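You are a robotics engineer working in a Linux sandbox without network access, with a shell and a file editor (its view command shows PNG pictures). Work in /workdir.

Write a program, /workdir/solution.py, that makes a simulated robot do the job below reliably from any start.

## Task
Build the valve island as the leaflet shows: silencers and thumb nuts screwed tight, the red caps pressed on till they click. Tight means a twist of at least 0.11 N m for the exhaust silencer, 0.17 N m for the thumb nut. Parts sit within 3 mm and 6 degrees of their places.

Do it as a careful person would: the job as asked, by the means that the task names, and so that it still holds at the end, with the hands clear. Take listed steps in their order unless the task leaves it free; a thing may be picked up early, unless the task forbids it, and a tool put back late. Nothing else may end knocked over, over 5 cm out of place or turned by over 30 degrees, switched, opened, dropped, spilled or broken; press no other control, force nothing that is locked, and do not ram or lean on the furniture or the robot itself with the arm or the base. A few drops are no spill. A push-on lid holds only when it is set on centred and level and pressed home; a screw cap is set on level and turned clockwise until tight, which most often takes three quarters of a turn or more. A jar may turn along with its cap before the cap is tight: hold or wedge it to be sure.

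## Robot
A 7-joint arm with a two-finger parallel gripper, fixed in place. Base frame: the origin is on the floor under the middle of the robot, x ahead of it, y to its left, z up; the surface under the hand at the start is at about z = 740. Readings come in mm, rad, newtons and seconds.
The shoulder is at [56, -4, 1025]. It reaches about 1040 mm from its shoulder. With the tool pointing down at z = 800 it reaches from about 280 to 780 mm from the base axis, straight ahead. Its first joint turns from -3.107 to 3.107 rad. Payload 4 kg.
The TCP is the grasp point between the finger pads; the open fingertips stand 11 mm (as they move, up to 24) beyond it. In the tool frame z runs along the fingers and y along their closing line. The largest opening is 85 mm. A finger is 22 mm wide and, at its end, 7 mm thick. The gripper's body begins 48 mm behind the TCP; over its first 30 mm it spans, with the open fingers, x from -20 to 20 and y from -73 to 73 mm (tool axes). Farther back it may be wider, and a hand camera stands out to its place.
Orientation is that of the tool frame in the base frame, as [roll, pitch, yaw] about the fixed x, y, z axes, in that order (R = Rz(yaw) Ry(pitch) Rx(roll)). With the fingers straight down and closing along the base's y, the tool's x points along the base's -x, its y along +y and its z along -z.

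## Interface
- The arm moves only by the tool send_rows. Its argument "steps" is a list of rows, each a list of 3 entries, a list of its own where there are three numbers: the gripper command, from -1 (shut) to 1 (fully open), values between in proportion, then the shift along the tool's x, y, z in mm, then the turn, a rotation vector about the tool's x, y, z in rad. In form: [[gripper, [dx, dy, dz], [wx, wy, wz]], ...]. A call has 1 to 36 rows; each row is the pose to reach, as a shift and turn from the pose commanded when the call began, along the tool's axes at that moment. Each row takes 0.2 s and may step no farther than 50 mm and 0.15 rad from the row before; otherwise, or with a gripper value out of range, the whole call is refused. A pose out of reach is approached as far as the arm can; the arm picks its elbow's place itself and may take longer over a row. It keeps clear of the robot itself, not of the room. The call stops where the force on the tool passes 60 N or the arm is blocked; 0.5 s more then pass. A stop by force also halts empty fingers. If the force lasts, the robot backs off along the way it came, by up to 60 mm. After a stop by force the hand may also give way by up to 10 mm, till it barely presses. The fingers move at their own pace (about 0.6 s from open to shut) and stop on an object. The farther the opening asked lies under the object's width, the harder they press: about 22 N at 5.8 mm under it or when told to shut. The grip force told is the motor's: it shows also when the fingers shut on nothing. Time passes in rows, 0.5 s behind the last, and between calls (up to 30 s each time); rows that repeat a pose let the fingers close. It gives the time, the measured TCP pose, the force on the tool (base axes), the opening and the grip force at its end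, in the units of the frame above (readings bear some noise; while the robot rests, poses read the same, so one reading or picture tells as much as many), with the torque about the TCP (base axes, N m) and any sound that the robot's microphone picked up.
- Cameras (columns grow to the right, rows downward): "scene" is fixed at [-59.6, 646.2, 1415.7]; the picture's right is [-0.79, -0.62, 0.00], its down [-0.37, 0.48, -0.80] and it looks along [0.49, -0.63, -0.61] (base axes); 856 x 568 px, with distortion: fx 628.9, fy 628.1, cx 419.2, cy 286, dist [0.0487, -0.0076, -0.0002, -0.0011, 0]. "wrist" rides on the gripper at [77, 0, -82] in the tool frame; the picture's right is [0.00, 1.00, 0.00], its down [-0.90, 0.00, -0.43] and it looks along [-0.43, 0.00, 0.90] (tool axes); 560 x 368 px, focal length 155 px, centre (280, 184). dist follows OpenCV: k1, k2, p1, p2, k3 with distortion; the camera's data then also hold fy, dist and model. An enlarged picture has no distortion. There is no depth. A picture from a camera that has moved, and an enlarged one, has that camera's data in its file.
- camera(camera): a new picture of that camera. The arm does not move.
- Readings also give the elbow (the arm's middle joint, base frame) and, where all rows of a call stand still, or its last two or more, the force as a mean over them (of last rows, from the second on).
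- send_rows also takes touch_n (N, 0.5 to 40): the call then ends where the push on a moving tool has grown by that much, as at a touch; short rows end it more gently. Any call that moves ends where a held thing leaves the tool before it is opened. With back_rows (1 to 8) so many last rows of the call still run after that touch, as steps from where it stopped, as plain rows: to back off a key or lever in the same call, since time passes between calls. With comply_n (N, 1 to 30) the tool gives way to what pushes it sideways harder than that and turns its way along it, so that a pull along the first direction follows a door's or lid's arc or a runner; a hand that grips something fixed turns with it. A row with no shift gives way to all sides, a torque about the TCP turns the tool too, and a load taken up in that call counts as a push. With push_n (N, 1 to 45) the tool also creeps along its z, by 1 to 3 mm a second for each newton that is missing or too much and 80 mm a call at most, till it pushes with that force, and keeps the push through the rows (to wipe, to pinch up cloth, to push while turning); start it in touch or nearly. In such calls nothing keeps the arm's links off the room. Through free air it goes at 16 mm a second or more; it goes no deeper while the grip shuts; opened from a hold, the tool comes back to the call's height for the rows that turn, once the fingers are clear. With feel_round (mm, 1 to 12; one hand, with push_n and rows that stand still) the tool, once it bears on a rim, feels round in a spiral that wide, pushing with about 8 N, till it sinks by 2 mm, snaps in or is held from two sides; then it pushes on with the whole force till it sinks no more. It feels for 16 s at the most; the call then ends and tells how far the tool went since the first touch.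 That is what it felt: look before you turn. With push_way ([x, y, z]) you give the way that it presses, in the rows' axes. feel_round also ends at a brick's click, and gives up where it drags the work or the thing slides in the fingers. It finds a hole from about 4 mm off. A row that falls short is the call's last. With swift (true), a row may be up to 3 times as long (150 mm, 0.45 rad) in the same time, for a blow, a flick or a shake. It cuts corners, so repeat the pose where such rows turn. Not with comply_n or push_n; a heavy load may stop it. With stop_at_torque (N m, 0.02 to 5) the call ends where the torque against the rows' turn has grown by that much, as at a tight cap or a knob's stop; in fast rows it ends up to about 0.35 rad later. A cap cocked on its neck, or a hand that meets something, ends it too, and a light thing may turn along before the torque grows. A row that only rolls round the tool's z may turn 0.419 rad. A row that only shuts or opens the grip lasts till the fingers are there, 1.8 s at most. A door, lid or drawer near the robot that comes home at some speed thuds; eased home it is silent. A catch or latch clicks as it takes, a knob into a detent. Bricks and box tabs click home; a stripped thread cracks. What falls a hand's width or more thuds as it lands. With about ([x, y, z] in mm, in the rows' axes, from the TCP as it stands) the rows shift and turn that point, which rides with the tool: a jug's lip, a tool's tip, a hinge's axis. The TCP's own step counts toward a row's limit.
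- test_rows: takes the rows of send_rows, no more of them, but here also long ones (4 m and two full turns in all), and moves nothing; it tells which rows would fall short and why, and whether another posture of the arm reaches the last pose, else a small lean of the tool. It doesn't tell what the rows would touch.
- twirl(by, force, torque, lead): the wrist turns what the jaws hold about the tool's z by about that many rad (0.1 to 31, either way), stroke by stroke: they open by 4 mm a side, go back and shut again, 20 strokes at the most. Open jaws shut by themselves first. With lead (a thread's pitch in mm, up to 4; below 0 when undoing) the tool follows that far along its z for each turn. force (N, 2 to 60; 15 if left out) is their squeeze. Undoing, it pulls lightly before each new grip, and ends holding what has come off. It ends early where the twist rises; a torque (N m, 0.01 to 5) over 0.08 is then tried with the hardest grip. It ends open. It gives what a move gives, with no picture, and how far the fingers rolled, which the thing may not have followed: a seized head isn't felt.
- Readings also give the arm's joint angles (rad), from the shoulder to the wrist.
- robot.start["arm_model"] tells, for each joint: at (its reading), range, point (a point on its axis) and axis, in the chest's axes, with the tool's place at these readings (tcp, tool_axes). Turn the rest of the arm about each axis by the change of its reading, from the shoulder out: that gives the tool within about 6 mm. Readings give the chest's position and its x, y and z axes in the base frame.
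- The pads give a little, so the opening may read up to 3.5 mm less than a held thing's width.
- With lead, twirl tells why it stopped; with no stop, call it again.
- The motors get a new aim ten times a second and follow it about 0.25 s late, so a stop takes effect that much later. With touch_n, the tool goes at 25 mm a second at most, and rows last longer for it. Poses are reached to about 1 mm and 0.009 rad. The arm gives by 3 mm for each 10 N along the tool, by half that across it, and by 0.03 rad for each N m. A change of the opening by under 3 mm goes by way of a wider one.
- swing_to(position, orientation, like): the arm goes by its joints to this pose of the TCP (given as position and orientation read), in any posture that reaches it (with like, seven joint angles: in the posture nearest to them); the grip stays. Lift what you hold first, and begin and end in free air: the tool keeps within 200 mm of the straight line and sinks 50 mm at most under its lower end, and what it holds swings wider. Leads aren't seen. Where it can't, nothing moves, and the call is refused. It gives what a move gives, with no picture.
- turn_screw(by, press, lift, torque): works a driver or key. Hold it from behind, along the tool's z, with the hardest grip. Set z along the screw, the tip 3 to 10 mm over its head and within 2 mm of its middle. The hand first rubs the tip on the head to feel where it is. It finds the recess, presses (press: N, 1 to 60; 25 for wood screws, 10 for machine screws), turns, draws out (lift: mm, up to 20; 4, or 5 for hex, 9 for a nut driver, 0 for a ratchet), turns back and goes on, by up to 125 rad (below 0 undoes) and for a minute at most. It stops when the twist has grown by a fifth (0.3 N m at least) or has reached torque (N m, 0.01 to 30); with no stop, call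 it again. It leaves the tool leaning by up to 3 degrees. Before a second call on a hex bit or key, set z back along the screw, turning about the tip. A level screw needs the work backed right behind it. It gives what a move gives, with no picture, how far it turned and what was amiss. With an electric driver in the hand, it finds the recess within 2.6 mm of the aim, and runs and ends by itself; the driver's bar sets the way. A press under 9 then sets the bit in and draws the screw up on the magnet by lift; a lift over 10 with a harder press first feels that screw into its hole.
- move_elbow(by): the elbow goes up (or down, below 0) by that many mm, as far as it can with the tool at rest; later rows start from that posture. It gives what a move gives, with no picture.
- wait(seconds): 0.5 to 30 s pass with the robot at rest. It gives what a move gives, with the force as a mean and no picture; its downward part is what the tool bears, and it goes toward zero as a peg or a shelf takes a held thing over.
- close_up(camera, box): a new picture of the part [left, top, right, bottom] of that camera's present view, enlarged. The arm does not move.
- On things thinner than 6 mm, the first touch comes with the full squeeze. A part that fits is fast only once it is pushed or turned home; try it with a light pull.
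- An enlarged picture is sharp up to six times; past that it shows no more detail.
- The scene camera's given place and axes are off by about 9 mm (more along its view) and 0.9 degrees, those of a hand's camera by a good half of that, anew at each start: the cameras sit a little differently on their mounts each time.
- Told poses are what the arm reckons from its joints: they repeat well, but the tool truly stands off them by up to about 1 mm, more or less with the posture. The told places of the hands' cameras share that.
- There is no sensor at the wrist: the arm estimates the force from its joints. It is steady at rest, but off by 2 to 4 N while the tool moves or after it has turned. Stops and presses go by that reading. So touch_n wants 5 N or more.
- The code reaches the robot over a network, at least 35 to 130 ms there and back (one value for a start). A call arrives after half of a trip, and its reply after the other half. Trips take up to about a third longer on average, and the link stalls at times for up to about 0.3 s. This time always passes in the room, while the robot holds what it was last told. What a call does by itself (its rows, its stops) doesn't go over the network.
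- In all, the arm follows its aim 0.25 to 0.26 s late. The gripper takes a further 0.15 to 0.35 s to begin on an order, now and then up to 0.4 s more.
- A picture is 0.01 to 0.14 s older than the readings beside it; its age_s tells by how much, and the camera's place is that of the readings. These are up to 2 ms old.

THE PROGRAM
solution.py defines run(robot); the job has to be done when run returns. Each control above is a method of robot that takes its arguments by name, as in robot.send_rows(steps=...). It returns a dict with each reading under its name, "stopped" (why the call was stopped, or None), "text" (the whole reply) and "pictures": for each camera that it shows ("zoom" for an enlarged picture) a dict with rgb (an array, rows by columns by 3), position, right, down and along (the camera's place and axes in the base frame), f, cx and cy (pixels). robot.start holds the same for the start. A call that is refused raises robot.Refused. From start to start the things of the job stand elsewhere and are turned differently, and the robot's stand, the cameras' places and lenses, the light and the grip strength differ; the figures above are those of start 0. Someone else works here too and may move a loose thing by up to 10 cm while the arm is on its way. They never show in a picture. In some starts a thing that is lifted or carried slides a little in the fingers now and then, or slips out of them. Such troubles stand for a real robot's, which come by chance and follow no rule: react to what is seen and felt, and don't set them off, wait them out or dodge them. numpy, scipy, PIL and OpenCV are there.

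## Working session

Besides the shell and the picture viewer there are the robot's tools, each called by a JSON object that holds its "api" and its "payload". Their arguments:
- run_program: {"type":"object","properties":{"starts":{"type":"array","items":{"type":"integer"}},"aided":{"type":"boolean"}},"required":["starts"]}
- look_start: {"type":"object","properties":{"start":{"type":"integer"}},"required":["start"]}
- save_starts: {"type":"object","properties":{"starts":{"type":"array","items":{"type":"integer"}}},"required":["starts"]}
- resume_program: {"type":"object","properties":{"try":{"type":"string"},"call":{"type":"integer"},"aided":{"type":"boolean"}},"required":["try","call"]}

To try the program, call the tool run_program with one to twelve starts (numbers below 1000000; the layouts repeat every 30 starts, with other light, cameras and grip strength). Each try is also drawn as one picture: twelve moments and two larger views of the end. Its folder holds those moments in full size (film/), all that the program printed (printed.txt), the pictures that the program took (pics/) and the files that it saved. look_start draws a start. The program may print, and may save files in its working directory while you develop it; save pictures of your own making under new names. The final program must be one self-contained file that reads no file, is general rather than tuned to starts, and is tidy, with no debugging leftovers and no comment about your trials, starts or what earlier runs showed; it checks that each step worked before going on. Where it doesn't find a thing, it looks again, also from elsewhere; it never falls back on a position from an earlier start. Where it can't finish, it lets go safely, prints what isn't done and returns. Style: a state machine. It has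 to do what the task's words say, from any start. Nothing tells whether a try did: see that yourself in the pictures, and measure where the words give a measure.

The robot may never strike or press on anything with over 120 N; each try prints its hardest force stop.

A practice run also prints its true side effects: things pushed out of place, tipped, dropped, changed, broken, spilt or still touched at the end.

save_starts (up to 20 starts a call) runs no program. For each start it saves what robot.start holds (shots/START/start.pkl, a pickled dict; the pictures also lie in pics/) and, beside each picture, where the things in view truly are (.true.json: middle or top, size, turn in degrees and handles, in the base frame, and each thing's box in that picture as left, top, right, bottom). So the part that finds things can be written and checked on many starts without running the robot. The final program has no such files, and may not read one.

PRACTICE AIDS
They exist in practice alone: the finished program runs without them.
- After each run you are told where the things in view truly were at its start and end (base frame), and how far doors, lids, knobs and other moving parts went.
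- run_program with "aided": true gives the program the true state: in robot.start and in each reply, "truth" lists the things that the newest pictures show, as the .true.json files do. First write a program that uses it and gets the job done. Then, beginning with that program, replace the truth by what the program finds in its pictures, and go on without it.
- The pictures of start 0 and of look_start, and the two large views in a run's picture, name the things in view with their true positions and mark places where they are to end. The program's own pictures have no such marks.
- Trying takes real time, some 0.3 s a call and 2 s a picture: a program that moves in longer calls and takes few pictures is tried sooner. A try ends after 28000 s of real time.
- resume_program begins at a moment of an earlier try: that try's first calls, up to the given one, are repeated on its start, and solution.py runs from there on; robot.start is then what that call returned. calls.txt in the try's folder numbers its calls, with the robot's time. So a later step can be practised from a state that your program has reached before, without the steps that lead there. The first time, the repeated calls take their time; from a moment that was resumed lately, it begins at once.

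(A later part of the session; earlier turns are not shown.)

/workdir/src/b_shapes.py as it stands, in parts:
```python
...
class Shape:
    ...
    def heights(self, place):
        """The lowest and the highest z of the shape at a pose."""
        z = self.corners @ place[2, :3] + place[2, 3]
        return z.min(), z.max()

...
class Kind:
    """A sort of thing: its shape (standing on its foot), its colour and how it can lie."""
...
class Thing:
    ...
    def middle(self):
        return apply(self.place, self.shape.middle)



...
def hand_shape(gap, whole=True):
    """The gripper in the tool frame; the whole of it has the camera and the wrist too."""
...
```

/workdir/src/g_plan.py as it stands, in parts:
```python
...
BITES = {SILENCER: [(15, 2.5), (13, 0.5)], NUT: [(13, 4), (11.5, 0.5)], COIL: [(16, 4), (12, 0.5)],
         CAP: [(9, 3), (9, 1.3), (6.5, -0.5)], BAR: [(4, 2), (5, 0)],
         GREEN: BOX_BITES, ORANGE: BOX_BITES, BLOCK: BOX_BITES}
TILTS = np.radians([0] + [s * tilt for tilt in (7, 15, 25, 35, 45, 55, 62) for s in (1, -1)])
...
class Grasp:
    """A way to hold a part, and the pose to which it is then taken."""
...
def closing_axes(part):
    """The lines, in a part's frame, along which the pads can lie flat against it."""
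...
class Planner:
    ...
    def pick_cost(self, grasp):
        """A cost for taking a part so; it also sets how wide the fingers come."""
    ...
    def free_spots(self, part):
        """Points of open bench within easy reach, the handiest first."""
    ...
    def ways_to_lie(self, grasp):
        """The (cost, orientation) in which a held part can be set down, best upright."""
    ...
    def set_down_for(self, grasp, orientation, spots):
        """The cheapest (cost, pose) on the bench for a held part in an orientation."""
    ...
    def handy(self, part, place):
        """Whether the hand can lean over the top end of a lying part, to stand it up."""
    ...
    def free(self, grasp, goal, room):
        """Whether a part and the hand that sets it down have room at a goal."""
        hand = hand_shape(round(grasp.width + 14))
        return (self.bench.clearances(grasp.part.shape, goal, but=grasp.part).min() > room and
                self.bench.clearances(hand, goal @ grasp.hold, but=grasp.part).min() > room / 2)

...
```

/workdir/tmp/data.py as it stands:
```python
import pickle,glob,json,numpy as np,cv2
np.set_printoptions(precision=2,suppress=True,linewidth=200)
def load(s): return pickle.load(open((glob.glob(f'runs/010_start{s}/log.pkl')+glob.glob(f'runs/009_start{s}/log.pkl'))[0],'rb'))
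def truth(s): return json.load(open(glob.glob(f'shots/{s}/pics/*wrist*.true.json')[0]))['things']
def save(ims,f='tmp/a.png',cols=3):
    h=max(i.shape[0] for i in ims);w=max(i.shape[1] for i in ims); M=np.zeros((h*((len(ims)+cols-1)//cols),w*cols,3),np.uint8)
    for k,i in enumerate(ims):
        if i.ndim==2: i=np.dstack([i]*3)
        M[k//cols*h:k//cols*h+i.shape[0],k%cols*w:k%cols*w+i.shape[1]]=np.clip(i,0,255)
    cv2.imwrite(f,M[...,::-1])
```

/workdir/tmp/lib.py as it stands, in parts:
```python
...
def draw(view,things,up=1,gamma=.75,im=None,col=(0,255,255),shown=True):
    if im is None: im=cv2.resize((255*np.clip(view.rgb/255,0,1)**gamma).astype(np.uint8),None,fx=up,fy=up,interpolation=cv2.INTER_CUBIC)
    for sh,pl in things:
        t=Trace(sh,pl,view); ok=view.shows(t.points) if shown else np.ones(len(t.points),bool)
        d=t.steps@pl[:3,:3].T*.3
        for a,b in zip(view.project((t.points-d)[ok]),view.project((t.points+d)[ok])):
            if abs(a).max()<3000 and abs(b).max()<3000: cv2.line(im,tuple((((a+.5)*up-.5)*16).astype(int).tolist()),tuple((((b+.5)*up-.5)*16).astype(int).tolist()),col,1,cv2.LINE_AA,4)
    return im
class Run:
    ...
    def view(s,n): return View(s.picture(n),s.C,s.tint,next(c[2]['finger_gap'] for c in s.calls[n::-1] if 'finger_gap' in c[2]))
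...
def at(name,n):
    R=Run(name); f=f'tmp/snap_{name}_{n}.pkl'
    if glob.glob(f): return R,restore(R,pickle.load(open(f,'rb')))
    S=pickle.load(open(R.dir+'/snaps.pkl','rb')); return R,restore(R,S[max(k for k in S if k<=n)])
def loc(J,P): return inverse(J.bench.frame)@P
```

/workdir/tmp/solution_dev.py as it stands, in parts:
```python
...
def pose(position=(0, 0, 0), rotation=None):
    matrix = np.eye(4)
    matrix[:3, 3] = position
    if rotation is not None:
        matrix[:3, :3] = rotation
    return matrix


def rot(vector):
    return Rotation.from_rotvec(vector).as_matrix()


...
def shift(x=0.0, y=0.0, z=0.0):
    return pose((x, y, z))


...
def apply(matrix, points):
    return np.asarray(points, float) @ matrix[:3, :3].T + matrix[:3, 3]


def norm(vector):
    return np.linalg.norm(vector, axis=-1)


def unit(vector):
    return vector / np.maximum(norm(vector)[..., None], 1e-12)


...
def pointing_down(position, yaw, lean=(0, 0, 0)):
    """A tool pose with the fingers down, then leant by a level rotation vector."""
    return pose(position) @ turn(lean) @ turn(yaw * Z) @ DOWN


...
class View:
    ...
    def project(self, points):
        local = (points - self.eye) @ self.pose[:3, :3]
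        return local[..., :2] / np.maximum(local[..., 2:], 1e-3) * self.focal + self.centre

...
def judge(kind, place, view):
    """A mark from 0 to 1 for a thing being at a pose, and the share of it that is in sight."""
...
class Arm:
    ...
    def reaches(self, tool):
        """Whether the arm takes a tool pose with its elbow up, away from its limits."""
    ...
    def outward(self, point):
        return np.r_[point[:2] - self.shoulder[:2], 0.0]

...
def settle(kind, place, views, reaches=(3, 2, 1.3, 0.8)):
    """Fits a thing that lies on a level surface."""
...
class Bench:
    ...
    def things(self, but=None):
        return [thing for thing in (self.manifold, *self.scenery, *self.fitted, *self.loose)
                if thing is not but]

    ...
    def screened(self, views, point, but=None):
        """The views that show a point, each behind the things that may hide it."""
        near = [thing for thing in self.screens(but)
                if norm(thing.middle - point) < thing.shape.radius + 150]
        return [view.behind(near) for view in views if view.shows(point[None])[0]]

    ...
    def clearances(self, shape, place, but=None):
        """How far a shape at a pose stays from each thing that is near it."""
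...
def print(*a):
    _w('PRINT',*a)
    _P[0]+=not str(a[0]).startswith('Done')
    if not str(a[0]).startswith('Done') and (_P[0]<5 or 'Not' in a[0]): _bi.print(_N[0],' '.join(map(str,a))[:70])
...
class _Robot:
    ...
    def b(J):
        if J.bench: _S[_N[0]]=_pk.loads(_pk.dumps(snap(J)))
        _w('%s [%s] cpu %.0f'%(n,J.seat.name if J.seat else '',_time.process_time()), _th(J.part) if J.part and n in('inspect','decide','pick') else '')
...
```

{"api": "run_program", "payload": {"starts": [0,2,3,6,7,8,9,10,11,12]}}

```text
start 0: the program ran to its end; ended at 1220 s after 533 calls; force stops 0; side effects: none; picture: runs/014_start0/film.png
truly, at the start (base frame, mm): green air valve middle [286.0, 63.0, 771.0], turned 58.0 degrees; solenoid coil middle [583.0, 130.0, 756.0], turned 28.0 degrees; green air valve middle [533.0, 179.0, 775.0], turned -114.0 degrees; solenoid coil middle [552.0, 409.0, 752.0], turned -54.0 degrees; orange air valve middle [412.0, 207.0, 775.0], turned 79.0 degrees; solenoid coil middle [582.0, 14.0, 752.0], turned 86.0 degrees; orange air valve middle [355.0, -7.0, 771.0], turned -43.0 degrees; solenoid coil middle [326.0, 382.0, 752.0], turned -115.0 degrees; blanking block middle [392.0, -499.0, 754.0], turned 6.0 degrees; clamp bar middle [508.0, -410.0, 760.0], turned -59.0 degrees; coil cap middle [611.0, 202.0, 750.0], turned -82.0 degrees; coil cap middle [610.0, 249.0, 750.0], turned 105.0 degrees; coil cap middle [759.0, 137.0, 746.0], turned 176.0 degrees; coil cap middle [627.0, 383.0, 746.0], turned -83.0 degrees; exhaust silencer middle [618.0, -243.0, 761.0], turned -159.0 degrees; thumb nut middle [482.0, -617.0, 749.0], turned -120.0 degrees
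truly, at the end (base frame, mm): green air valve middle [465.0, -43.0, 802.0], turned -90.0 degrees; solenoid coil middle [479.0, -78.0, 811.0], turned -47.0 degrees; green air valve middle [465.0, -148.0, 802.0], turned -90.0 degrees; solenoid coil middle [479.0, -183.0, 811.0], turned 168.0 degrees; orange air valve middle [466.0, -183.0, 802.0], turned -90.0 degrees; solenoid coil middle [478.0, -44.0, 811.0], turned 34.0 degrees; orange air valve middle [465.0, -78.0, 802.0], turned -90.0 degrees; solenoid coil middle [479.0, -148.0, 811.0], turned 141.0 degrees; blanking block middle [465.0, -114.0, 785.0], turned -90.0 degrees; clamp bar middle [451.0, -114.0, 803.0], turned -90.0 degrees; coil cap middle [478.0, -43.0, 831.0], turned -98.0 degrees; coil cap middle [478.0, -78.0, 831.0], turned 14.0 degrees; coil cap middle [478.0, -148.0, 831.0], turned 160.0 degrees; coil cap middle [479.0, -183.0, 831.0], turned -173.0 degrees; exhaust silencer middle [474.0, -253.0, 784.0], turned -160.0 degrees; thumb nut middle [451.0, -214.0, 816.0], turned -54.0 degrees
503 pick: the fingers met something on the way to the part
511 pick: the fingers met something on the way to the part

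start 2: the program ran to its end; ended at 703 s after 205 calls; force stops 0; side effects: none; picture: runs/014_start2/film.png
truly, at the start (base frame, mm): green air valve middle [236.0, 248.0, 771.0], turned -90.0 degrees; solenoid coil middle [456.0, 511.0, 752.0], turned 72.0 degrees; green air valve middle [235.0, 386.0, 771.0], turned 21.0 degrees; solenoid coil middle [105.0, 375.0, 752.0], turned 158.0 degrees; orange air valve middle [122.0, 563.0, 775.0], turned 137.0 degrees; solenoid coil middle [543.0, 405.0, 752.0], turned -27.0 degrees; orange air valve middle [-30.0, 604.0, 750.0], turned -24.0 degrees; solenoid coil middle [161.0, 650.0, 756.0], turned 47.0 degrees; blanking block middle [524.0, -50.0, 754.0], turned -92.0 degrees; clamp bar middle [633.0, 84.0, 760.0], turned -39.0 degrees; coil cap middle [188.0, 810.0, 746.0], turned -173.0 degrees; coil cap middle [136.0, 617.0, 750.0], turned 130.0 degrees; coil cap middle [160.0, 701.0, 750.0], turned -144.0 degrees; coil cap middle [384.0, 471.0, 746.0], turned 28.0 degrees; exhaust silencer middle [450.0, 156.0, 761.0], turned -31.0 degrees; thumb nut middle [360.0, 234.0, 749.0], turned -141.0 degrees
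truly, at the end (base frame, mm): green air valve middle [434.0, 295.0, 802.0], turned -45.0 degrees; solenoid coil middle [456.0, 511.0, 752.0], turned 72.0 degrees; green air valve middle [359.0, 369.0, 802.0], turned -45.0 degrees; solenoid coil middle [105.0, 375.0, 752.0], turned 158.0 degrees; orange air valve middle [384.0, 344.0, 802.0], turned -45.0 degrees; orange air valve middle [-30.0, 604.0, 750.0], turned -24.0 degrees; solenoid coil middle [161.0, 650.0, 756.0], turned 47.0 degrees; blanking block middle [524.0, -50.0, 754.0], turned -92.0 degrees; clamp bar middle [633.0, 84.0, 760.0], turned -39.0 degrees; coil cap middle [188.0, 810.0, 746.0], turned -173.0 degrees; coil cap middle [136.0, 617.0, 750.0], turned 130.0 degrees; coil cap middle [160.0, 701.0, 750.0], turned -144.0 degrees; exhaust silencer middle [513.0, 226.0, 784.0], turned -14.0 degrees; thumb nut middle [360.0, 234.0, 749.0], turned -141.0 degrees; exhaust silencer middle [316.0, 424.0, 784.0], turned -126.0 degrees; thumb nut middle [381.0, 163.0, 749.0], turned -170.0 degrees
155 decide: no way to take the orange valve
161 decide: no way to take the orange valve
167 decide: no way to take the orange valve
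173 decide: no way to take the orange valve
205 Not done: orange valve in pocket 5, blanking block in pocket 3, clamp

start 3: the program ran to its end; ended at 1251 s after 530 calls; force stops 0; side effects: none; picture: runs/014_start3/film.png
truly, at the start (base frame, mm): green air valve middle [173.0, 602.0, 775.0], turned -64.0 degrees; solenoid coil middle [123.0, 731.0, 752.0], turned -96.0 degrees; green air valve middle [143.0, 327.0, 771.0], turned 100.0 degrees; solenoid coil middle [383.0, 683.0, 752.0], turned -57.0 degrees; orange air valve middle [231.0, 242.0, 771.0], turned 157.0 degrees; solenoid coil middle [421.0, 428.0, 752.0], turned -121.0 degrees; orange air valve middle [558.0, 362.0, 771.0], turned -145.0 degrees; solenoid coil middle [283.0, 340.0, 752.0], turned 175.0 degrees; blanking block middle [655.0, 335.0, 754.0], turned -160.0 degrees; clamp bar middle [710.0, 49.0, 760.0], turned -60.0 degrees; coil cap middle [41.0, 507.0, 750.0], turned 75.0 degrees; coil cap middle [159.0, 487.0, 750.0], turned -32.0 degrees; coil cap middle [117.0, 585.0, 750.0], turned -58.0 degrees; coil cap middle [38.0, 568.0, 746.0], turned -135.0 degrees; exhaust silencer middle [583.0, 141.0, 761.0], turned -179.0 degrees; thumb nut middle [360.0, 211.0, 749.0], turned 21.0 degrees
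truly, at the end (base frame, mm): green air valve middle [469.0, 260.0, 802.0], turned -45.0 degrees; solenoid coil middle [503.0, 244.0, 811.0], turned 129.0 degrees; green air valve middle [395.0, 334.0, 802.0], turned -45.0 degrees; solenoid coil middle [478.0, 269.0, 811.0], turned -103.0 degrees; orange air valve middle [493.0, 235.0, 802.0], turned -45.0 degrees; solenoid coil middle [405.0, 343.0, 811.0], turned -166.0 degrees; orange air valve middle [420.0, 310.0, 802.0], turned -45.0 degrees; solenoid coil middle [429.0, 319.0, 811.0], turned 101.0 degrees; blanking block middle [444.0, 284.0, 785.0], turned 135.0 degrees; clamp bar middle [434.0, 275.0, 803.0], turned -45.0 degrees; coil cap middle [478.0, 269.0, 831.0], turned 16.0 degrees; coil cap middle [404.0, 343.0, 831.0], turned -61.0 degrees; coil cap middle [429.0, 319.0, 831.0], turned -163.0 degrees; coil cap middle [503.0, 244.0, 831.0], turned 120.0 degrees; exhaust silencer middle [351.0, 389.0, 784.0], turned -134.0 degrees; thumb nut middle [363.0, 346.0, 816.0], turned -71.0 degrees

start 6: the program ran to its end; ended at 1369 s after 584 calls; force stops 0; side effects: none; picture: runs/014_start6/film.png
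truly, at the start (base frame, mm): green air valve middle [349.0, 235.0, 771.0], turned -170.0 degrees; solenoid coil middle [49.0, 539.0, 752.0], turned -62.0 degrees; green air valve middle [118.0, 592.0, 750.0], turned 0.0 degrees; solenoid coil middle [62.0, 371.0, 752.0], turned 121.0 degrees; orange air valve middle [135.0, 480.0, 775.0], turned 128.0 degrees; solenoid coil middle [211.0, 693.0, 752.0], turned -166.0 degrees; orange air valve middle [283.0, 181.0, 771.0], turned -137.0 degrees; solenoid coil middle [423.0, 671.0, 752.0], turned 10.0 degrees; blanking block middle [652.0, 79.0, 754.0], turned 83.0 degrees; clamp bar middle [737.0, 125.0, 760.0], turned -63.0 degrees; coil cap middle [511.0, 423.0, 746.0], turned -82.0 degrees; coil cap middle [499.0, 356.0, 746.0], turned -105.0 degrees; coil cap middle [303.0, 657.0, 746.0], turned -129.0 degrees; coil cap middle [237.0, 468.0, 750.0], turned -166.0 degrees; exhaust silencer middle [648.0, 247.0, 761.0], turned 38.0 degrees; thumb nut middle [841.0, -34.0, 749.0], turned 134.0 degrees
truly, at the end (base frame, mm): green air valve middle [505.0, 224.0, 802.0], turned -45.0 degrees; solenoid coil middle [538.0, 209.0, 811.0], turned 150.0 degrees; green air valve middle [430.0, 298.0, 802.0], turned -45.0 degrees; solenoid coil middle [464.0, 282.0, 811.0], turned 57.0 degrees; orange air valve middle [529.0, 199.0, 802.0], turned -45.0 degrees; solenoid coil middle [514.0, 233.0, 811.0], turned 120.0 degrees; orange air valve middle [455.0, 273.0, 802.0], turned -45.0 degrees; solenoid coil middle [439.0, 307.0, 811.0], turned -65.0 degrees; blanking block middle [480.0, 249.0, 785.0], turned -45.0 degrees; clamp bar middle [469.0, 239.0, 803.0], turned -45.0 degrees; coil cap middle [439.0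, 307.0, 831.0], turned -105.0 degrees; coil cap middle [539.0, 208.0, 831.0], turned 141.0 degrees; coil cap middle [514.0, 233.0, 831.0], turned 164.0 degrees; exhaust silencer middle [386.0, 353.0, 784.0], turned 62.0 degrees; thumb nut middle [541.0, 167.0, 816.0], turned -98.0 degrees; exhaust silencer middle [584.0, 155.0, 784.0], turned 155.0 degrees
122 carry: stopped in row 12: the held thing left the tool; the commanded 
303 set_down: stopped in row 13: the held thing left the tool; the command

start 7: the program ran to its end; ended at 1255 s after 540 calls; force stops 0; side effects: none; picture: runs/014_start7/film.png
truly, at the start (base frame, mm): green air valve middle [246.0, 511.0, 775.0], turned 43.0 degrees; solenoid coil middle [571.0, 505.0, 752.0], turned 124.0 degrees; green air valve middle [297.0, 365.0, 771.0], turned 109.0 degrees; solenoid coil middle [223.0, 441.0, 756.0], turned -105.0 degrees; orange air valve middle [253.0, 304.0, 771.0], turned -78.0 degrees; solenoid coil middle [269.0, 665.0, 756.0], turned 145.0 degrees; orange air valve middle [86.0, 652.0, 771.0], turned -57.0 degrees; solenoid coil middle [612.0, 281.0, 752.0], turned 39.0 degrees; blanking block middle [666.0, 274.0, 754.0], turned -41.0 degrees; clamp bar middle [782.0, 119.0, 760.0], turned -33.0 degrees; coil cap middle [225.0, 600.0, 750.0], turned 3.0 degrees; coil cap middle [152.0, 385.0, 746.0], turned 13.0 degrees; coil cap middle [384.0, 312.0, 746.0], turned 147.0 degrees; coil cap middle [106.0, 532.0, 750.0], turned -122.0 degrees; exhaust silencer middle [486.0, 175.0, 761.0], turned -143.0 degrees; thumb nut middle [523.0, 425.0, 749.0], turned -108.0 degrees
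truly, at the end (base frame, mm): green air valve middle [505.0, 295.0, 802.0], turned -45.0 degrees; solenoid coil middle [440.0, 379.0, 811.0], turned 78.0 degrees; green air valve middle [430.0, 370.0, 802.0], turned -45.0 degrees; solenoid coil middle [514.0, 305.0, 811.0], turned 180.0 degrees; orange air valve middle [455.0, 345.0, 802.0], turned -45.0 degrees; solenoid coil middle [539.0, 280.0, 811.0], turned 175.0 degrees; orange air valve middle [530.0, 270.0, 802.0], turned -45.0 degrees; solenoid coil middle [465.0, 354.0, 811.0], turned -7.0 degrees; blanking block middle [480.0, 320.0, 785.0], turned -45.0 degrees; clamp bar middle [470.0, 310.0, 803.0], turned -45.0 degrees; coil cap middle [514.0, 305.0, 831.0], turned -27.0 degrees; coil cap middle [464.0, 354.0, 831.0], turned -77.0 degrees; coil cap middle [439.0, 379.0, 831.0], turned 147.0 degrees; coil cap middle [539.0, 279.0, 831.0], turned 178.0 degrees; exhaust silencer middle [386.0, 424.0, 784.0], turned -95.0 degrees; exhaust silencer middle [585.0, 226.0, 784.0], turned -84.0 degrees

start 8: the program ran to its end; ended at 1006 s after 468 calls; force stops 0; side effects: none; picture: runs/014_start8/film.png
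truly, at the start (base frame, mm): green air valve middle [263.0, 291.0, 771.0], turned -132.0 degrees; solenoid coil middle [315.0, 501.0, 756.0], turned 179.0 degrees; green air valve middle [171.0, 363.0, 771.0], turned 9.0 degrees; solenoid coil middle [300.0, 321.0, 752.0], turned 123.0 degrees; orange air valve middle [414.0, 673.0, 771.0], turned -53.0 degrees; solenoid coil middle [62.0, 489.0, 752.0], turned 47.0 degrees; orange air valve middle [334.0, 255.0, 771.0], turned 87.0 degrees; solenoid coil middle [490.0, 439.0, 752.0], turned -115.0 degrees; blanking block middle [583.0, -20.0, 754.0], turned -122.0 degrees; clamp bar middle [811.0, 132.0, 760.0], turned -37.0 degrees; coil cap middle [297.0, 398.0, 746.0], turned -138.0 degrees; coil cap middle [157.0, 484.0, 750.0], turned -4.0 degrees; coil cap middle [482.0, 197.0, 746.0], turned 26.0 degrees; coil cap middle [171.0, 528.0, 750.0], turned -178.0 degrees; exhaust silencer middle [664.0, 169.0, 761.0], turned -123.0 degrees; thumb nut middle [779.0, -39.0, 749.0], turned -173.0 degrees
truly, at the end (base frame, mm): green air valve middle [429.0, 369.0, 802.0], turned -45.0 degrees; solenoid coil middle [315.0, 501.0, 756.0], turned 179.0 degrees; green air valve middle [504.0, 295.0, 802.0], turned -45.0 degrees; solenoid coil middle [300.0, 321.0, 752.0], turned 123.0 degrees; orange air valve middle [529.0, 271.0, 802.0], turned -45.0 degrees; solenoid coil middle [62.0, 489.0, 752.0], turned 47.0 degrees; orange air valve middle [455.0, 344.0, 802.0], turned -45.0 degrees; solenoid coil middle [490.0, 439.0, 752.0], turned -115.0 degrees; blanking block middle [479.0, 320.0, 785.0], turned 135.0 degrees; clamp bar middle [470.0, 310.0, 803.0], turned -45.0 degrees; coil cap middle [297.0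, 398.0, 746.0], turned -138.0 degrees; coil cap middle [157.0, 484.0, 750.0], turned -4.0 degrees; coil cap middle [482.0, 197.0, 746.0], turned 26.0 degrees; coil cap middle [171.0, 528.0, 750.0], turned -178.0 degrees; exhaust silencer middle [386.0, 424.0, 784.0], turned -78.0 degrees; thumb nut middle [398.0, 381.0, 817.0], turned 151.0 degrees
468 Not done: thumb nut on stud 2, thumb nut on stud 1, coil on valve 1, c

start 9: the program ran to its end; ended at 1260 s after 512 calls; force stops 0; side effects: none; picture: runs/014_start9/film.png
truly, at the start (base frame, mm): green air valve middle [610.0, 39.0, 771.0], turned -60.0 degrees; solenoid coil middle [570.0, 231.0, 756.0], turned 120.0 degrees; green air valve middle [395.0, 45.0, 771.0], turned -5.0 degrees; solenoid coil middle [598.0, 415.0, 756.0], turned -44.0 degrees; orange air valve middle [376.0, 511.0, 771.0], turned 69.0 degrees; solenoid coil middle [340.0, 56.0, 752.0], turned -109.0 degrees; orange air valve middle [679.0, 52.0, 771.0], turned 131.0 degrees; solenoid coil middle [402.0, -106.0, 752.0], turned 150.0 degrees; blanking block middle [328.0, -160.0, 754.0], turned -2.0 degrees; clamp bar middle [702.0, -285.0, 760.0], turned -94.0 degrees; coil cap middle [700.0, 320.0, 746.0], turned 20.0 degrees; coil cap middle [413.0, 99.0, 746.0], turned 95.0 degrees; coil cap middle [600.0, 494.0, 746.0], turned 175.0 degrees; coil cap middle [407.0, 326.0, 750.0], turned -176.0 degrees; exhaust silencer middle [587.0, -213.0, 761.0], turned -30.0 degrees; thumb nut middle [499.0, -449.0, 749.0], turned 138.0 degrees
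truly, at the end (base frame, mm): green air valve middle [515.0, 57.0, 802.0], turned -90.0 degrees; solenoid coil middle [528.0, 57.0, 811.0], turned -16.0 degrees; green air valve middle [515.0, -48.0, 802.0], turned -90.0 degrees; solenoid coil middle [529.0, -83.0, 811.0], turned -29.0 degrees; orange air valve middle [515.0, -83.0, 802.0], turned -90.0 degrees; solenoid coil middle [528.0, -48.0, 811.0], turned -169.0 degrees; orange air valve middle [515.0, 22.0, 802.0], turned -90.0 degrees; solenoid coil middle [528.0, 22.0, 811.0], turned -135.0 degrees; blanking block middle [515.0, -13.0, 785.0], turned -90.0 degrees; clamp bar middle [501.0, -13.0, 803.0], turned -90.0 degrees; coil cap middle [528.0, -48.0, 831.0], turned -10.0 degrees; coil cap middle [528.0, 57.0, 831.0], turned 80.0 degrees; coil cap middle [528.0, -83.0, 831.0], turned 85.0 degrees; coil cap middle [528.0, 22.0, 831.0], turned -131.0 degrees; exhaust silencer middle [523.0, 127.0, 784.0], turned 1.0 degrees; thumb nut middle [501.0, -114.0, 816.0], turned -145.0 degrees

start 10: the program ran to its end; ended at 1373 s after 584 calls; force stops 0; side effects: none; picture: runs/014_start10/film.png
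truly, at the start (base frame, mm): green air valve middle [116.0, 835.0, 771.0], turned -75.0 degrees; solenoid coil middle [65.0, 576.0, 756.0], turned -156.0 degrees; green air valve middle [258.0, 298.0, 771.0], turned 0.0 degrees; solenoid coil middle [83.0, 628.0, 756.0], turned -98.0 degrees; orange air valve middle [219.0, 370.0, 771.0], turned 154.0 degrees; solenoid coil middle [142.0, 544.0, 756.0], turned -110.0 degrees; orange air valve middle [348.0, 227.0, 771.0], turned 171.0 degrees; solenoid coil middle [-63.0, 630.0, 752.0], turned 47.0 degrees; blanking block middle [564.0, 147.0, 754.0], turned -60.0 degrees; clamp bar middle [635.0, 219.0, 760.0], turned -71.0 degrees; coil cap middle [368.0, 512.0, 746.0], turned -75.0 degrees; coil cap middle [76.0, 377.0, 746.0], turned -61.0 degrees; coil cap middle [174.0, 677.0, 750.0], turned 106.0 degrees; coil cap middle [210.0, 558.0, 750.0], turned 81.0 degrees; exhaust silencer middle [511.0, 177.0, 761.0], turned 57.0 degrees; thumb nut middle [496.0, 373.0, 749.0], turned 25.0 degrees
truly, at the end (base frame, mm): green air valve middle [398.0, 330.0, 802.0], turned -45.0 degrees; solenoid coil middle [358.0, 389.0, 811.0], turned -141.0 degrees; green air valve middle [324.0, 405.0, 802.0], turned -45.0 degrees; solenoid coil middle [406.0, 339.0, 811.0], turned 167.0 degrees; orange air valve middle [349.0, 380.0, 802.0], turned -45.0 degrees; solenoid coil middle [333.0, 414.0, 811.0], turned 175.0 degrees; orange air valve middle [423.0, 305.0, 802.0], turned -45.0 degrees; solenoid coil middle [432.0, 314.0, 811.0], turned 46.0 degrees; blanking block middle [373.0, 355.0, 785.0], turned 135.0 degrees; clamp bar middle [363.0, 346.0, 803.0], turned -45.0 degrees; coil cap middle [333.0, 414.0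, 831.0], turned -46.0 degrees; coil cap middle [407.0, 339.0, 831.0], turned -107.0 degrees; coil cap middle [432.0, 314.0, 831.0], turned 16.0 degrees; coil cap middle [358.0, 389.0, 831.0], turned 112.0 degrees; exhaust silencer middle [478.0, 261.0, 784.0], turned 72.0 degrees; thumb nut middle [292.0, 416.0, 816.0], turned -9.0 degrees

start 11: the program ran to its end; ended at 1488 s after 641 calls; force stops 0; side effects: none; picture: runs/014_start11/film.png
truly, at the start (base frame, mm): green air valve middle [324.0, 55.0, 771.0], turned 166.0 degrees; solenoid coil middle [341.0, 305.0, 756.0], turned -138.0 degrees; green air valve middle [510.0, 298.0, 775.0], turned 111.0 degrees; solenoid coil middle [589.0, 113.0, 752.0], turned 49.0 degrees; orange air valve middle [432.0, 291.0, 775.0], turned 93.0 degrees; solenoid coil middle [660.0, 312.0, 752.0], turned 1.0 degrees; orange air valve middle [301.0, 194.0, 771.0], turned -10.0 degrees; solenoid coil middle [387.0, 342.0, 756.0], turned -150.0 degrees; blanking block middle [450.0, -406.0, 754.0], turned -27.0 degrees; clamp bar middle [668.0, -331.0, 760.0], turned -102.0 degrees; coil cap middle [419.0, 517.0, 746.0], turned 115.0 degrees; coil cap middle [561.0, 69.0, 746.0], turned -89.0 degrees; coil cap middle [474.0, 521.0, 746.0], turned 13.0 degrees; coil cap middle [553.0, 174.0, 746.0], turned 133.0 degrees; exhaust silencer middle [566.0, -221.0, 761.0], turned -5.0 degrees; thumb nut middle [388.0, -39.0, 749.0], turned 175.0 degrees
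truly, at the end (base frame, mm): green air valve middle [464.0, 57.0, 802.0], turned -90.0 degrees; solenoid coil middle [341.0, 305.0, 756.0], turned -138.0 degrees; green air valve middle [465.0, -48.0, 802.0], turned -90.0 degrees; solenoid coil middle [478.0, 57.0, 811.0], turned -11.0 degrees; orange air valve middle [465.0, 22.0, 802.0], turned -90.0 degrees; solenoid coil middle [478.0, -48.0, 811.0], turned -74.0 degrees; orange air valve middle [465.0, -83.0, 802.0], turned -90.0 degrees; solenoid coil middle [478.0, 22.0, 811.0], turned -135.0 degrees; blanking block middle [465.0, -13.0, 785.0], turned -90.0 degrees; clamp bar middle [451.0, -14.0, 803.0], turned -90.0 degrees; coil cap middle [419.0, 517.0, 746.0], turned 115.0 degrees; coil cap middle [561.0, 69.0, 746.0], turned -89.0 degrees; coil cap middle [474.0, 521.0, 746.0], turned 13.0 degrees; coil cap middle [553.0, 174.0, 746.0], turned 133.0 degrees; exhaust silencer middle [473.0, -153.0, 784.0], turned 10.0 degrees; thumb nut middle [451.0, 88.0, 816.0], turned 80.0 degrees
178 carry: stopped in row 8: the held thing left the tool; the commanded p
215 set_down: stopped in row 27: the held thing left the tool; the command
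641 Not done: coil on valve 5, red cap on valve 1, red cap on valve 2, red

start 12: the program ran to its end; ended at 1280 s after 552 calls; force stops 0; side effects: none; picture: runs/014_start12/film.png
truly, at the start (base frame, mm): green air valve middle [304.0, 591.0, 775.0], turned 90.0 degrees; solenoid coil middle [357.0, 506.0, 756.0], turned -59.0 degrees; green air valve middle [135.0, 648.0, 771.0], turned 17.0 degrees; solenoid coil middle [570.0, 446.0, 752.0], turned -4.0 degrees; orange air valve middle [463.0, 276.0, 771.0], turned -1.0 degrees; solenoid coil middle [193.0, 700.0, 752.0], turned 5.0 degrees; orange air valve middle [663.0, 386.0, 771.0], turned -112.0 degrees; solenoid coil middle [500.0, 526.0, 752.0], turned -132.0 degrees; blanking block middle [761.0, 95.0, 754.0], turned -169.0 degrees; clamp bar middle [848.0, 141.0, 760.0], turned -20.0 degrees; coil cap middle [663.0, 492.0, 746.0], turned -176.0 degrees; coil cap middle [328.0, 339.0, 746.0], turned 132.0 degrees; coil cap middle [465.0, 687.0, 746.0], turned 103.0 degrees; coil cap middle [416.0, 211.0, 746.0], turned -97.0 degrees; exhaust silencer middle [742.0, 264.0, 761.0], turned -1.0 degrees; thumb nut middle [503.0, 125.0, 749.0], turned 155.0 degrees
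truly, at the end (base frame, mm): green air valve middle [500.0, 369.0, 802.0], turned -45.0 degrees; solenoid coil middle [584.0, 304.0, 811.0], turned -119.0 degrees; green air valve middle [574.0, 295.0, 802.0], turned -45.0 degrees; solenoid coil middle [510.0, 378.0, 811.0], turned -49.0 degrees; orange air valve middle [525.0, 344.0, 802.0], turned -45.0 degrees; solenoid coil middle [609.0, 280.0, 811.0], turned -115.0 degrees; orange air valve middle [599.0, 271.0, 802.0], turned -45.0 degrees; solenoid coil middle [534.0, 353.0, 811.0], turned 167.0 degrees; blanking block middle [550.0, 320.0, 785.0], turned 135.0 degrees; clamp bar middle [540.0, 309.0, 803.0], turned -45.0 degrees; coil cap middle [584.0, 304.0, 831.0], turned 169.0 degrees; coil cap middle [509.0, 378.0, 831.0], turned 131.0 degrees; coil cap middle [608.0, 280.0, 831.0], turned 28.0 degrees; coil cap middle [534.0, 353.0, 831.0], turned -142.0 degrees; exhaust silencer middle [456.0, 424.0, 784.0], turned 17.0 degrees; thumb nut middle [468.0, 381.0, 816.0], turned 84.0 degrees
```

```bash
cd /workdir; for s in 8 11; do echo == $s; grep -v "^   #" runs/014_start$s/trace.txt | tail -260 | grep -v "SEEMING\|GAUGE\|^grip\|^pick\|^decide" | sed 's/ cpu [0-9]*//' | awk '{k=$0; c[k]++; if (c[k]<3) print}' | cut -c1-110 | tail -22; done; grep BENCH runs/014_start8/trace.txt | grep -o "thumb nut[^;]*\|coil[^;]*\|holder[^;]*"
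```

```text
== 8
  SEATED thumb nut 2 0.92 [-0.32, 0.03, 1.95] tilt 0.8
  SEATED thumb nut 2 0.93 [-0.13, -0.02, 0.15] tilt 0.7
PRINT Done: run down the thumb nut on stud 1
search [thumb nut on stud 2] 
inspect [thumb nut on stud 2] thumb nut 0.86 [-19.0, 79.0, -31.0]
  GRASP final True open 38 tilt 0 goal [101.0, -14.0, 36.0] up 1.0
search [thumb nut on stud 2] 
inspect [thumb nut on stud 2] thumb nut 0.90 [-20.0, 79.0, -31.0]
  GRASP final True open 38 tilt 0 goal [101.0, -14.0, 36.0] up 1.0
inspect [thumb nut on stud 2] thumb nut 0.91 [-20.0, 78.0, -31.0]
inspect [thumb nut on stud 2] thumb nut 0.88 [-19.0, 79.0, -31.0]
inspect [thumb nut on stud 2] thumb nut 0.72 [-20.0, 77.0, -31.0]
inspect [thumb nut on stud 2] thumb nut 0.92 [-20.0, 79.0, -31.0]
inspect [thumb nut on stud 2] thumb nut 0.90 [-20.0, 79.0, -31.0]
inspect [thumb nut on stud 2] thumb nut 0.87 [-19.0, 78.0, -31.0]
inspect [thumb nut on stud 2] thumb nut 0.84 [-19.0, 78.0, -31.0]
inspect [thumb nut on stud 2] thumb nut 0.86 [-19.0, 79.0, -31.0]
inspect [thumb nut on stud 2] thumb nut 0.82 [-21.0, 79.0, -31.0]
inspect [thumb nut on stud 2] thumb nut 0.63 [-20.0, 79.0, -31.0]
inspect [thumb nut on stud 2] thumb nut 0.88 [-18.0, 78.0, -31.0]
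finish [thumb nut on stud 2] 
PRINT Not done: thumb nut on stud 2, thumb nut on stud 1, coil on valve 1, coil on valve 2, coil on valve 4, c
== 11
  SEAT coil [0.11, -0.25]
insert [coil on valve 4] 
  HEIGHT coil 38.0 off [0.05, 0.12]
  HEIGHT coil -0.3 off [-0.2, 0.17]
  HEIGHT coil -0.3 off [-0.2, 0.17]
leave [coil on valve 4] 
check [coil on valve 4] 
  SEATED coil 1 0.67 [0.09, 0.36, -0.49] tilt 0.6
PRINT Done: check the coil on valve 4
search [coil on valve 5] 
inspect [coil on valve 5] coil 0.65 [-318.0, -124.0, -27.0]
search [coil on valve 5] 
inspect [coil on valve 5] coil 0.68 [-317.0, -124.0, -27.0]
inspect [coil on valve 5] coil 0.76 [-318.0, -124.0, -27.0]
inspect [coil on valve 5] coil 0.67 [-318.0, -124.0, -27.0]
inspect [coil on valve 5] coil 0.76 [-318.0, -124.0, -27.0]
inspect [coil on valve 5] coil 0.71 [-318.0, -124.0, -27.0]
inspect [coil on valve 5] coil 0.84 [-317.0, -124.0, -27.0]
inspect [coil on valve 5] coil 0.74 [-318.0, -124.0, -27.0]
inspect [coil on valve 5] coil 0.64 [-318.0, -124.0, -27.0]
finish [coil on valve 5] 
PRINT Not done: coil on valve 5, red cap on valve 1, red cap on valve 2, red cap on valve 4, red cap on valve 
coil 0.81 [-244.0, 13.0, -27.0]
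coil 0.76 [-77.0, 92.0, -31.0]
coil 0.79 [-128.0, -126.0, -31.0]
coil 0.72 [-415.0, -176.0, -31.0]
holder 0.70 [268.0, -79.0, -31.0]
thumb nut 0.82 [465.0, -40.0, -31.0]
thumb nut 0.96 [-19.0, 79.0, -31.0]
thumb nut(L) 0.62 [293.0, 100.0, -18.0]
```

```bash
cd /workdir; python3 - <<'EOF'
exec(open('tmp/lib.py').read())
R,J=at('014_start2',155); pl=J.plan; part=J.part; spots=pl.free_spots(part); print(loc(J,part.place),len(spots))
for axis,tilt,(k,bite) in product(closing_axes(part),TILTS,enumerate(BITES[part.kind])):
    down=-part.place[2,:3]; approach=rot(tilt*axis)@unit(down-axis*(down@axis))
    if abs(axis[2])>.9: bite=(part.shape.middle[2],bite[1])
    if k!=1: continue
    g=Grasp(part,axis,approach,bite); c=pl.pick_cost(g)
    if c<9 or abs(tilt)<.3: print(axis,'%.0f'%np.degrees(tilt),k,J.arm.reaches(g.tool),'pick %.1f'%c,[(round(float(cost),1),pl.set_down_for(g,lie,spots)[0]) for cost,lie in pl.ways_to_lie(g)])
print([(t.kind.name,loc(J,t.place)[:2,3].round()) for t in J.bench.things() if norm(t.middle-part.middle)<200])
EOF
```

```text
[[  -0.      0.28   -0.96 -481.52]
 [  -0.     -0.96   -0.28 -101.21]
 [  -1.      0.      0.    -21.  ]
 [   0.      0.      0.      1.  ]] 61
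[0. 1. 0.] 0 1 True pick 0.0 [(6.0, inf)]
[0. 1. 0.] 7 1 True pick 0.0 [(6.0, inf)]
[0. 1. 0.] -7 1 True pick 0.0 [(6.0, inf)]
[0. 1. 0.] 15 1 True pick 0.0 [(6.1, inf)]
[0. 1. 0.] -15 1 True pick 0.0 [(6.1, inf)]
[0. 1. 0.] 25 1 True pick 0.0 [(1.3, inf), (6.2, inf)]
[0. 1. 0.] -25 1 True pick 0.0 [(6.2, inf)]
[0. 1. 0.] -35 1 True pick 0.0 [(6.4, inf)]
[-0. -1. -0.] 0 1 True pick 0.0 [(6.0, inf)]
[-0. -1. -0.] 7 1 True pick 0.0 [(6.0, inf)]
[-0. -1. -0.] -7 1 True pick 0.0 [(6.0, inf)]
[-0. -1. -0.] 15 1 True pick 0.0 [(6.1, inf)]
[-0. -1. -0.] -15 1 True pick 0.0 [(6.1, inf)]
[-0. -1. -0.] 25 1 True pick 0.0 [(6.2, inf)]
[-0. -1. -0.] -25 1 True pick 0.0 [(1.3, inf), (6.2, inf)]
[-0. -1. -0.] 35 1 True pick 0.0 [(6.4, inf)]
[('coil', array([-410.,   57.])), ('red cap', array([-403.,   16.])), ('orange valve', array([-482., -101.]))]
```

```bash
cd /workdir; grep -A12 "^inspect \[thumb nut on stud 2" runs/014_start8/trace.txt | head -12 | cut -c1-100; grep -A3 "^inspect \[coil on valve 5" runs/014_start11/trace.txt | head -9 | cut -c1-100; python3 - <<'EOF'
exec(open('tmp/lib.py').read())
R,J=at('014_start2',155); pl=J.plan; part=J.part; spots=pl.free_spots(part)
g=Grasp(part,Y,-part.place[2,:3],BITES[part.kind][1]); pl.pick_cost(g); lie=list(pl.ways_to_lie(g))[0][1]; shape=part.shape
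base = pose(-apply(lie, shape.middle) * (1, 1, 0) - shape.heights(lie)[0] * Z) @ lie
print(hand_shape(52).heights(base@g.hold))
for sp in spots[:3]:
    for k in range(0,16,2):
        goal=pose(sp,rot(k*np.pi/8*Z))@base; t=goal@g.hold
        print(loc(J,goal)[:2,3],J.arm.reaches(t),J.arm.reaches(t@shift(z=-80)),pl.free(g,goal,15),pl.handy(part,goal),end=' | ')
    print()
EOF
```

```text
inspect [thumb nut on stud 2] cpu 49 thumb nut 0.86 [-19.0, 79.0, -31.0]
   #323 t781 send_ 9  [-21.7, 44.2, 106.9] gap 37.4 F [-0.6, 1.8, -0.9] j3 0.03 j7 0.02
   #324 close_up [127, 41, 438, 246]
decide [thumb nut on stud 2] cpu 49 thumb nut 0.86 [-20.0, 78.0, -31.0]
  GRASP final True open 38 tilt 0 goal [101.0, -14.0, 36.0] up 1.0
pick [thumb nut on stud 2] cpu 49 thumb nut 0.86 [-20.0, 78.0, -31.0]
   #325 t783 send_ 4  [-19.2, 78.2, 57.0] gap 38.5 F [-1.9, 1.4, -1.6] j3 0.01 j7 0.09
   #326 close_up [167, 108, 400, 261]
search [thumb nut on stud 2] cpu 50 
   #327 t787 send_ 10  [-2.7, 69.7, 177.9] gap 38.5 F [0.3, -1.2, -0.2] j3 -0.24 j7 1.13
   #328 camera 
   #329 close_up [118, 36, 447, 252]
inspect [coil on valve 5] cpu 62 coil 0.65 [-318.0, -124.0, -27.0]
   #482 t1214 send_ 9  [-292.1, -147.7, 113.7] gap 30.8 F [1.0, -0.5, -0.9] j3 -0.32 j7 -0.17
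   #483 close_up [128, 39, 440, 244]
search [coil on valve 5] cpu 63 
--
inspect [coil on valve 5] cpu 64 coil 0.68 [-317.0, -124.0, -27.0]
   #491 t1228 send_ 9  [-292.2, -147.8, 114.6] gap 30.8 F [0.6, -0.2, -0.8] j3 -0.24 j7 -0.12
   #492 close_up [129, 39, 440, 244]
search [coil on valve 5] cpu 65 
(np.float64(7.0000000000000036), np.float64(357.4194330737619))
[-110.24 -116.3 ] True True True False | [-125.11  -97.81] True True True False | [-148.7   -95.24] True True True False | [-167.19 -110.11] True True True False | [-169.76 -133.7 ] True True True False | [-154.89 -152.19] True True True False | [-131.3  -154.76] False False True False | [-112.81 -139.89] True True True False | 
[ -80.24 -116.3 ] True True True False | [-95.11 -97.81] True True True False | [-118.7   -95.24] True True True False | [-137.19 -110.11] True True True False | [-139.76 -133.7 ] True True True False | [-124.89 -152.19] True True True False | [-101.3  -154.76] False False True False | [ -82.81 -139.89] True True True False | 
[ -50.24 -116.3 ] True True True False | [-65.11 -97.81] True True True False | [-88.7  -95.24] True True True False | [-107.19 -110.11] True True True False | [-109.76 -133.7 ] True True True False | [ -94.89 -152.19] True True True False | [ -71.3  -154.76] False False True False | [ -52.81 -139.89] True True True False | 
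```

```bash
cd /workdir; python3 - <<'EOF'
exec(open('tmp/lib.py').read())
ims=[]
for nm,n0,ns in(('014_start8',324,(324,326)),('014_start11',481,(481,483))):
    R,J=at(nm,n0); p=J.part
    for n in ns:
        v=R.view(n); vs=J.bench.screened([v],p.middle,but=p); s=settle(p.kind,p.place,vs); print(nm,n,s.mark,judge(p.kind,s.place,vs[0]),judge(Kind('x',None,p.shape,loose=False),s.place,vs[0]))
        c=v.project(p.middle).astype(int); a=draw(v,[],2,gamma=.6); b=draw(vs[0],[(p.shape,s.place)],2,gamma=.6)
        for im in(a,b): ims.append(np.pad(im,((140,140),(140,140),(0,0)))[2*c[1]:2*c[1]+280,2*c[0]:2*c[0]+280])
save(ims,cols=4)
R,J=at('014_start2',155); pl=J.plan; part=J.part; spots=pl.free_spots(part); print([loc(J,pose(s))[:2,3].tolist() for s in np.round(spots[:24])][::4])
EOF
```

```text
014_start8 324 0.8582590162456454 (np.float64(0.8582590162456454), np.float64(1.0)) (np.float64(0.7944267506507224), np.float64(1.0))
014_start8 326 0.593186450284817 (np.float64(0.593186450284817), np.float64(1.0)) (np.float64(0.846805402482463), np.float64(1.0))
014_start11 481 0.661801973881773 (np.float64(0.661801973881773), np.float64(1.0)) (np.float64(0.9389545541630964), np.float64(1.0))
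014_start11 483 0.6084333486686402 (np.float64(0.6084333486686402), np.float64(1.0)) (np.float64(0.9223542702536458), np.float64(1.0))
[[-139.93100478512883, -124.70047446280853], [-110.17398374904619, -160.00656032711998], [-139.989581772735, -89.34518392890789], [-19.664439982260582, -159.85660323884827], [-20.07916505451209, 90.45885374116824], [-170.0441739058569, 125.56577784761873]]
```

View /workdir/tmp/a.png

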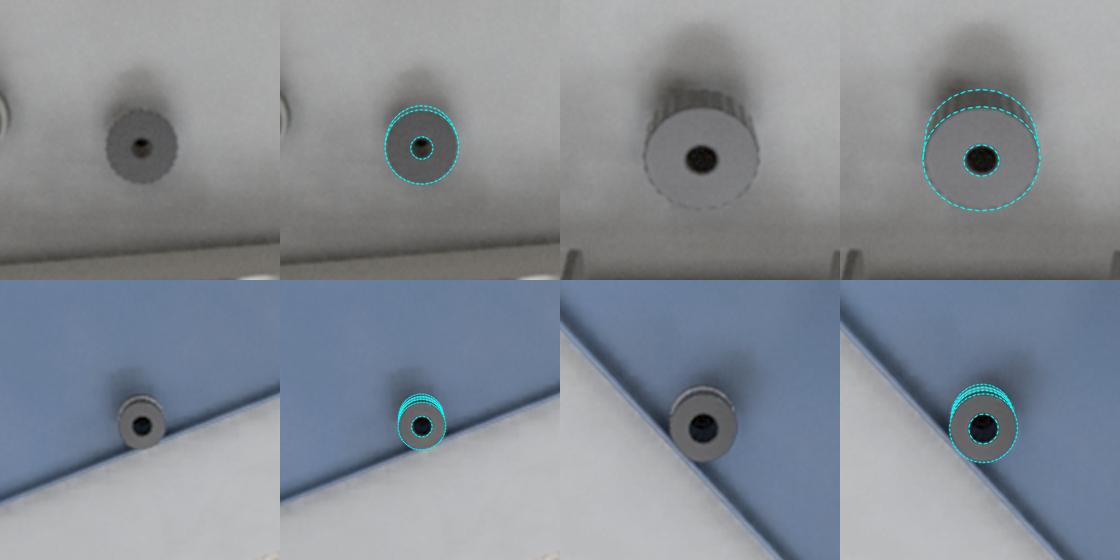

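```bash
cd /workdir; python3 - <<'EOF'
exec(open('tmp/lib.py').read())
R,J=at('014_start2',155); pl=J.plan; part=J.part; spots=pl.free_spots(part); b=J.bench
for sp in spots[:24:5]:
    print(loc(J,pose(sp))[:2,3],'%.0f'%norm(J.arm.outward(sp)),end=' ')
    for top in np.arange(8)*np.pi/4:
        tool=pointing_down(sp+15*Z,top+np.pi,rot(top*Z)@Y)@shift(z=-20)
        print('%d%d %3.0f'%(J.arm.reaches(tool),J.arm.reaches(tool@shift(z=-60)),b.clearances(hand_shape(60),tool,but=part).min()),end=' | ')
    print()
EOF
```

```text
[-140. -125.] 368 00  -7 | 00 -12 | 00   8 | 00  12 | 00  14 | 00  24 | 00  30 | 00  23 | 
[ -50. -125.] 349 00  -8 | 00 -23 | 00  -6 | 00  24 | 10  30 | 00  26 | 00   9 | 00  11 | 
[-80. -90.] 387 00 -19 | 00 -19 | 00  -8 | 00  -2 | 00  18 | 00  30 | 00  17 | 00  -3 | 
[-170. -125.] 379 00 -10 | 00  -3 | 00   8 | 00  10 | 00   7 | 00   7 | 00  20 | 00  24 | 
[-170.  125.] 616 00  -2 | 00 -32 | 00   8 | 00  10 | 11   7 | 11  -5 | 11 -22 | 11   2 | 
```

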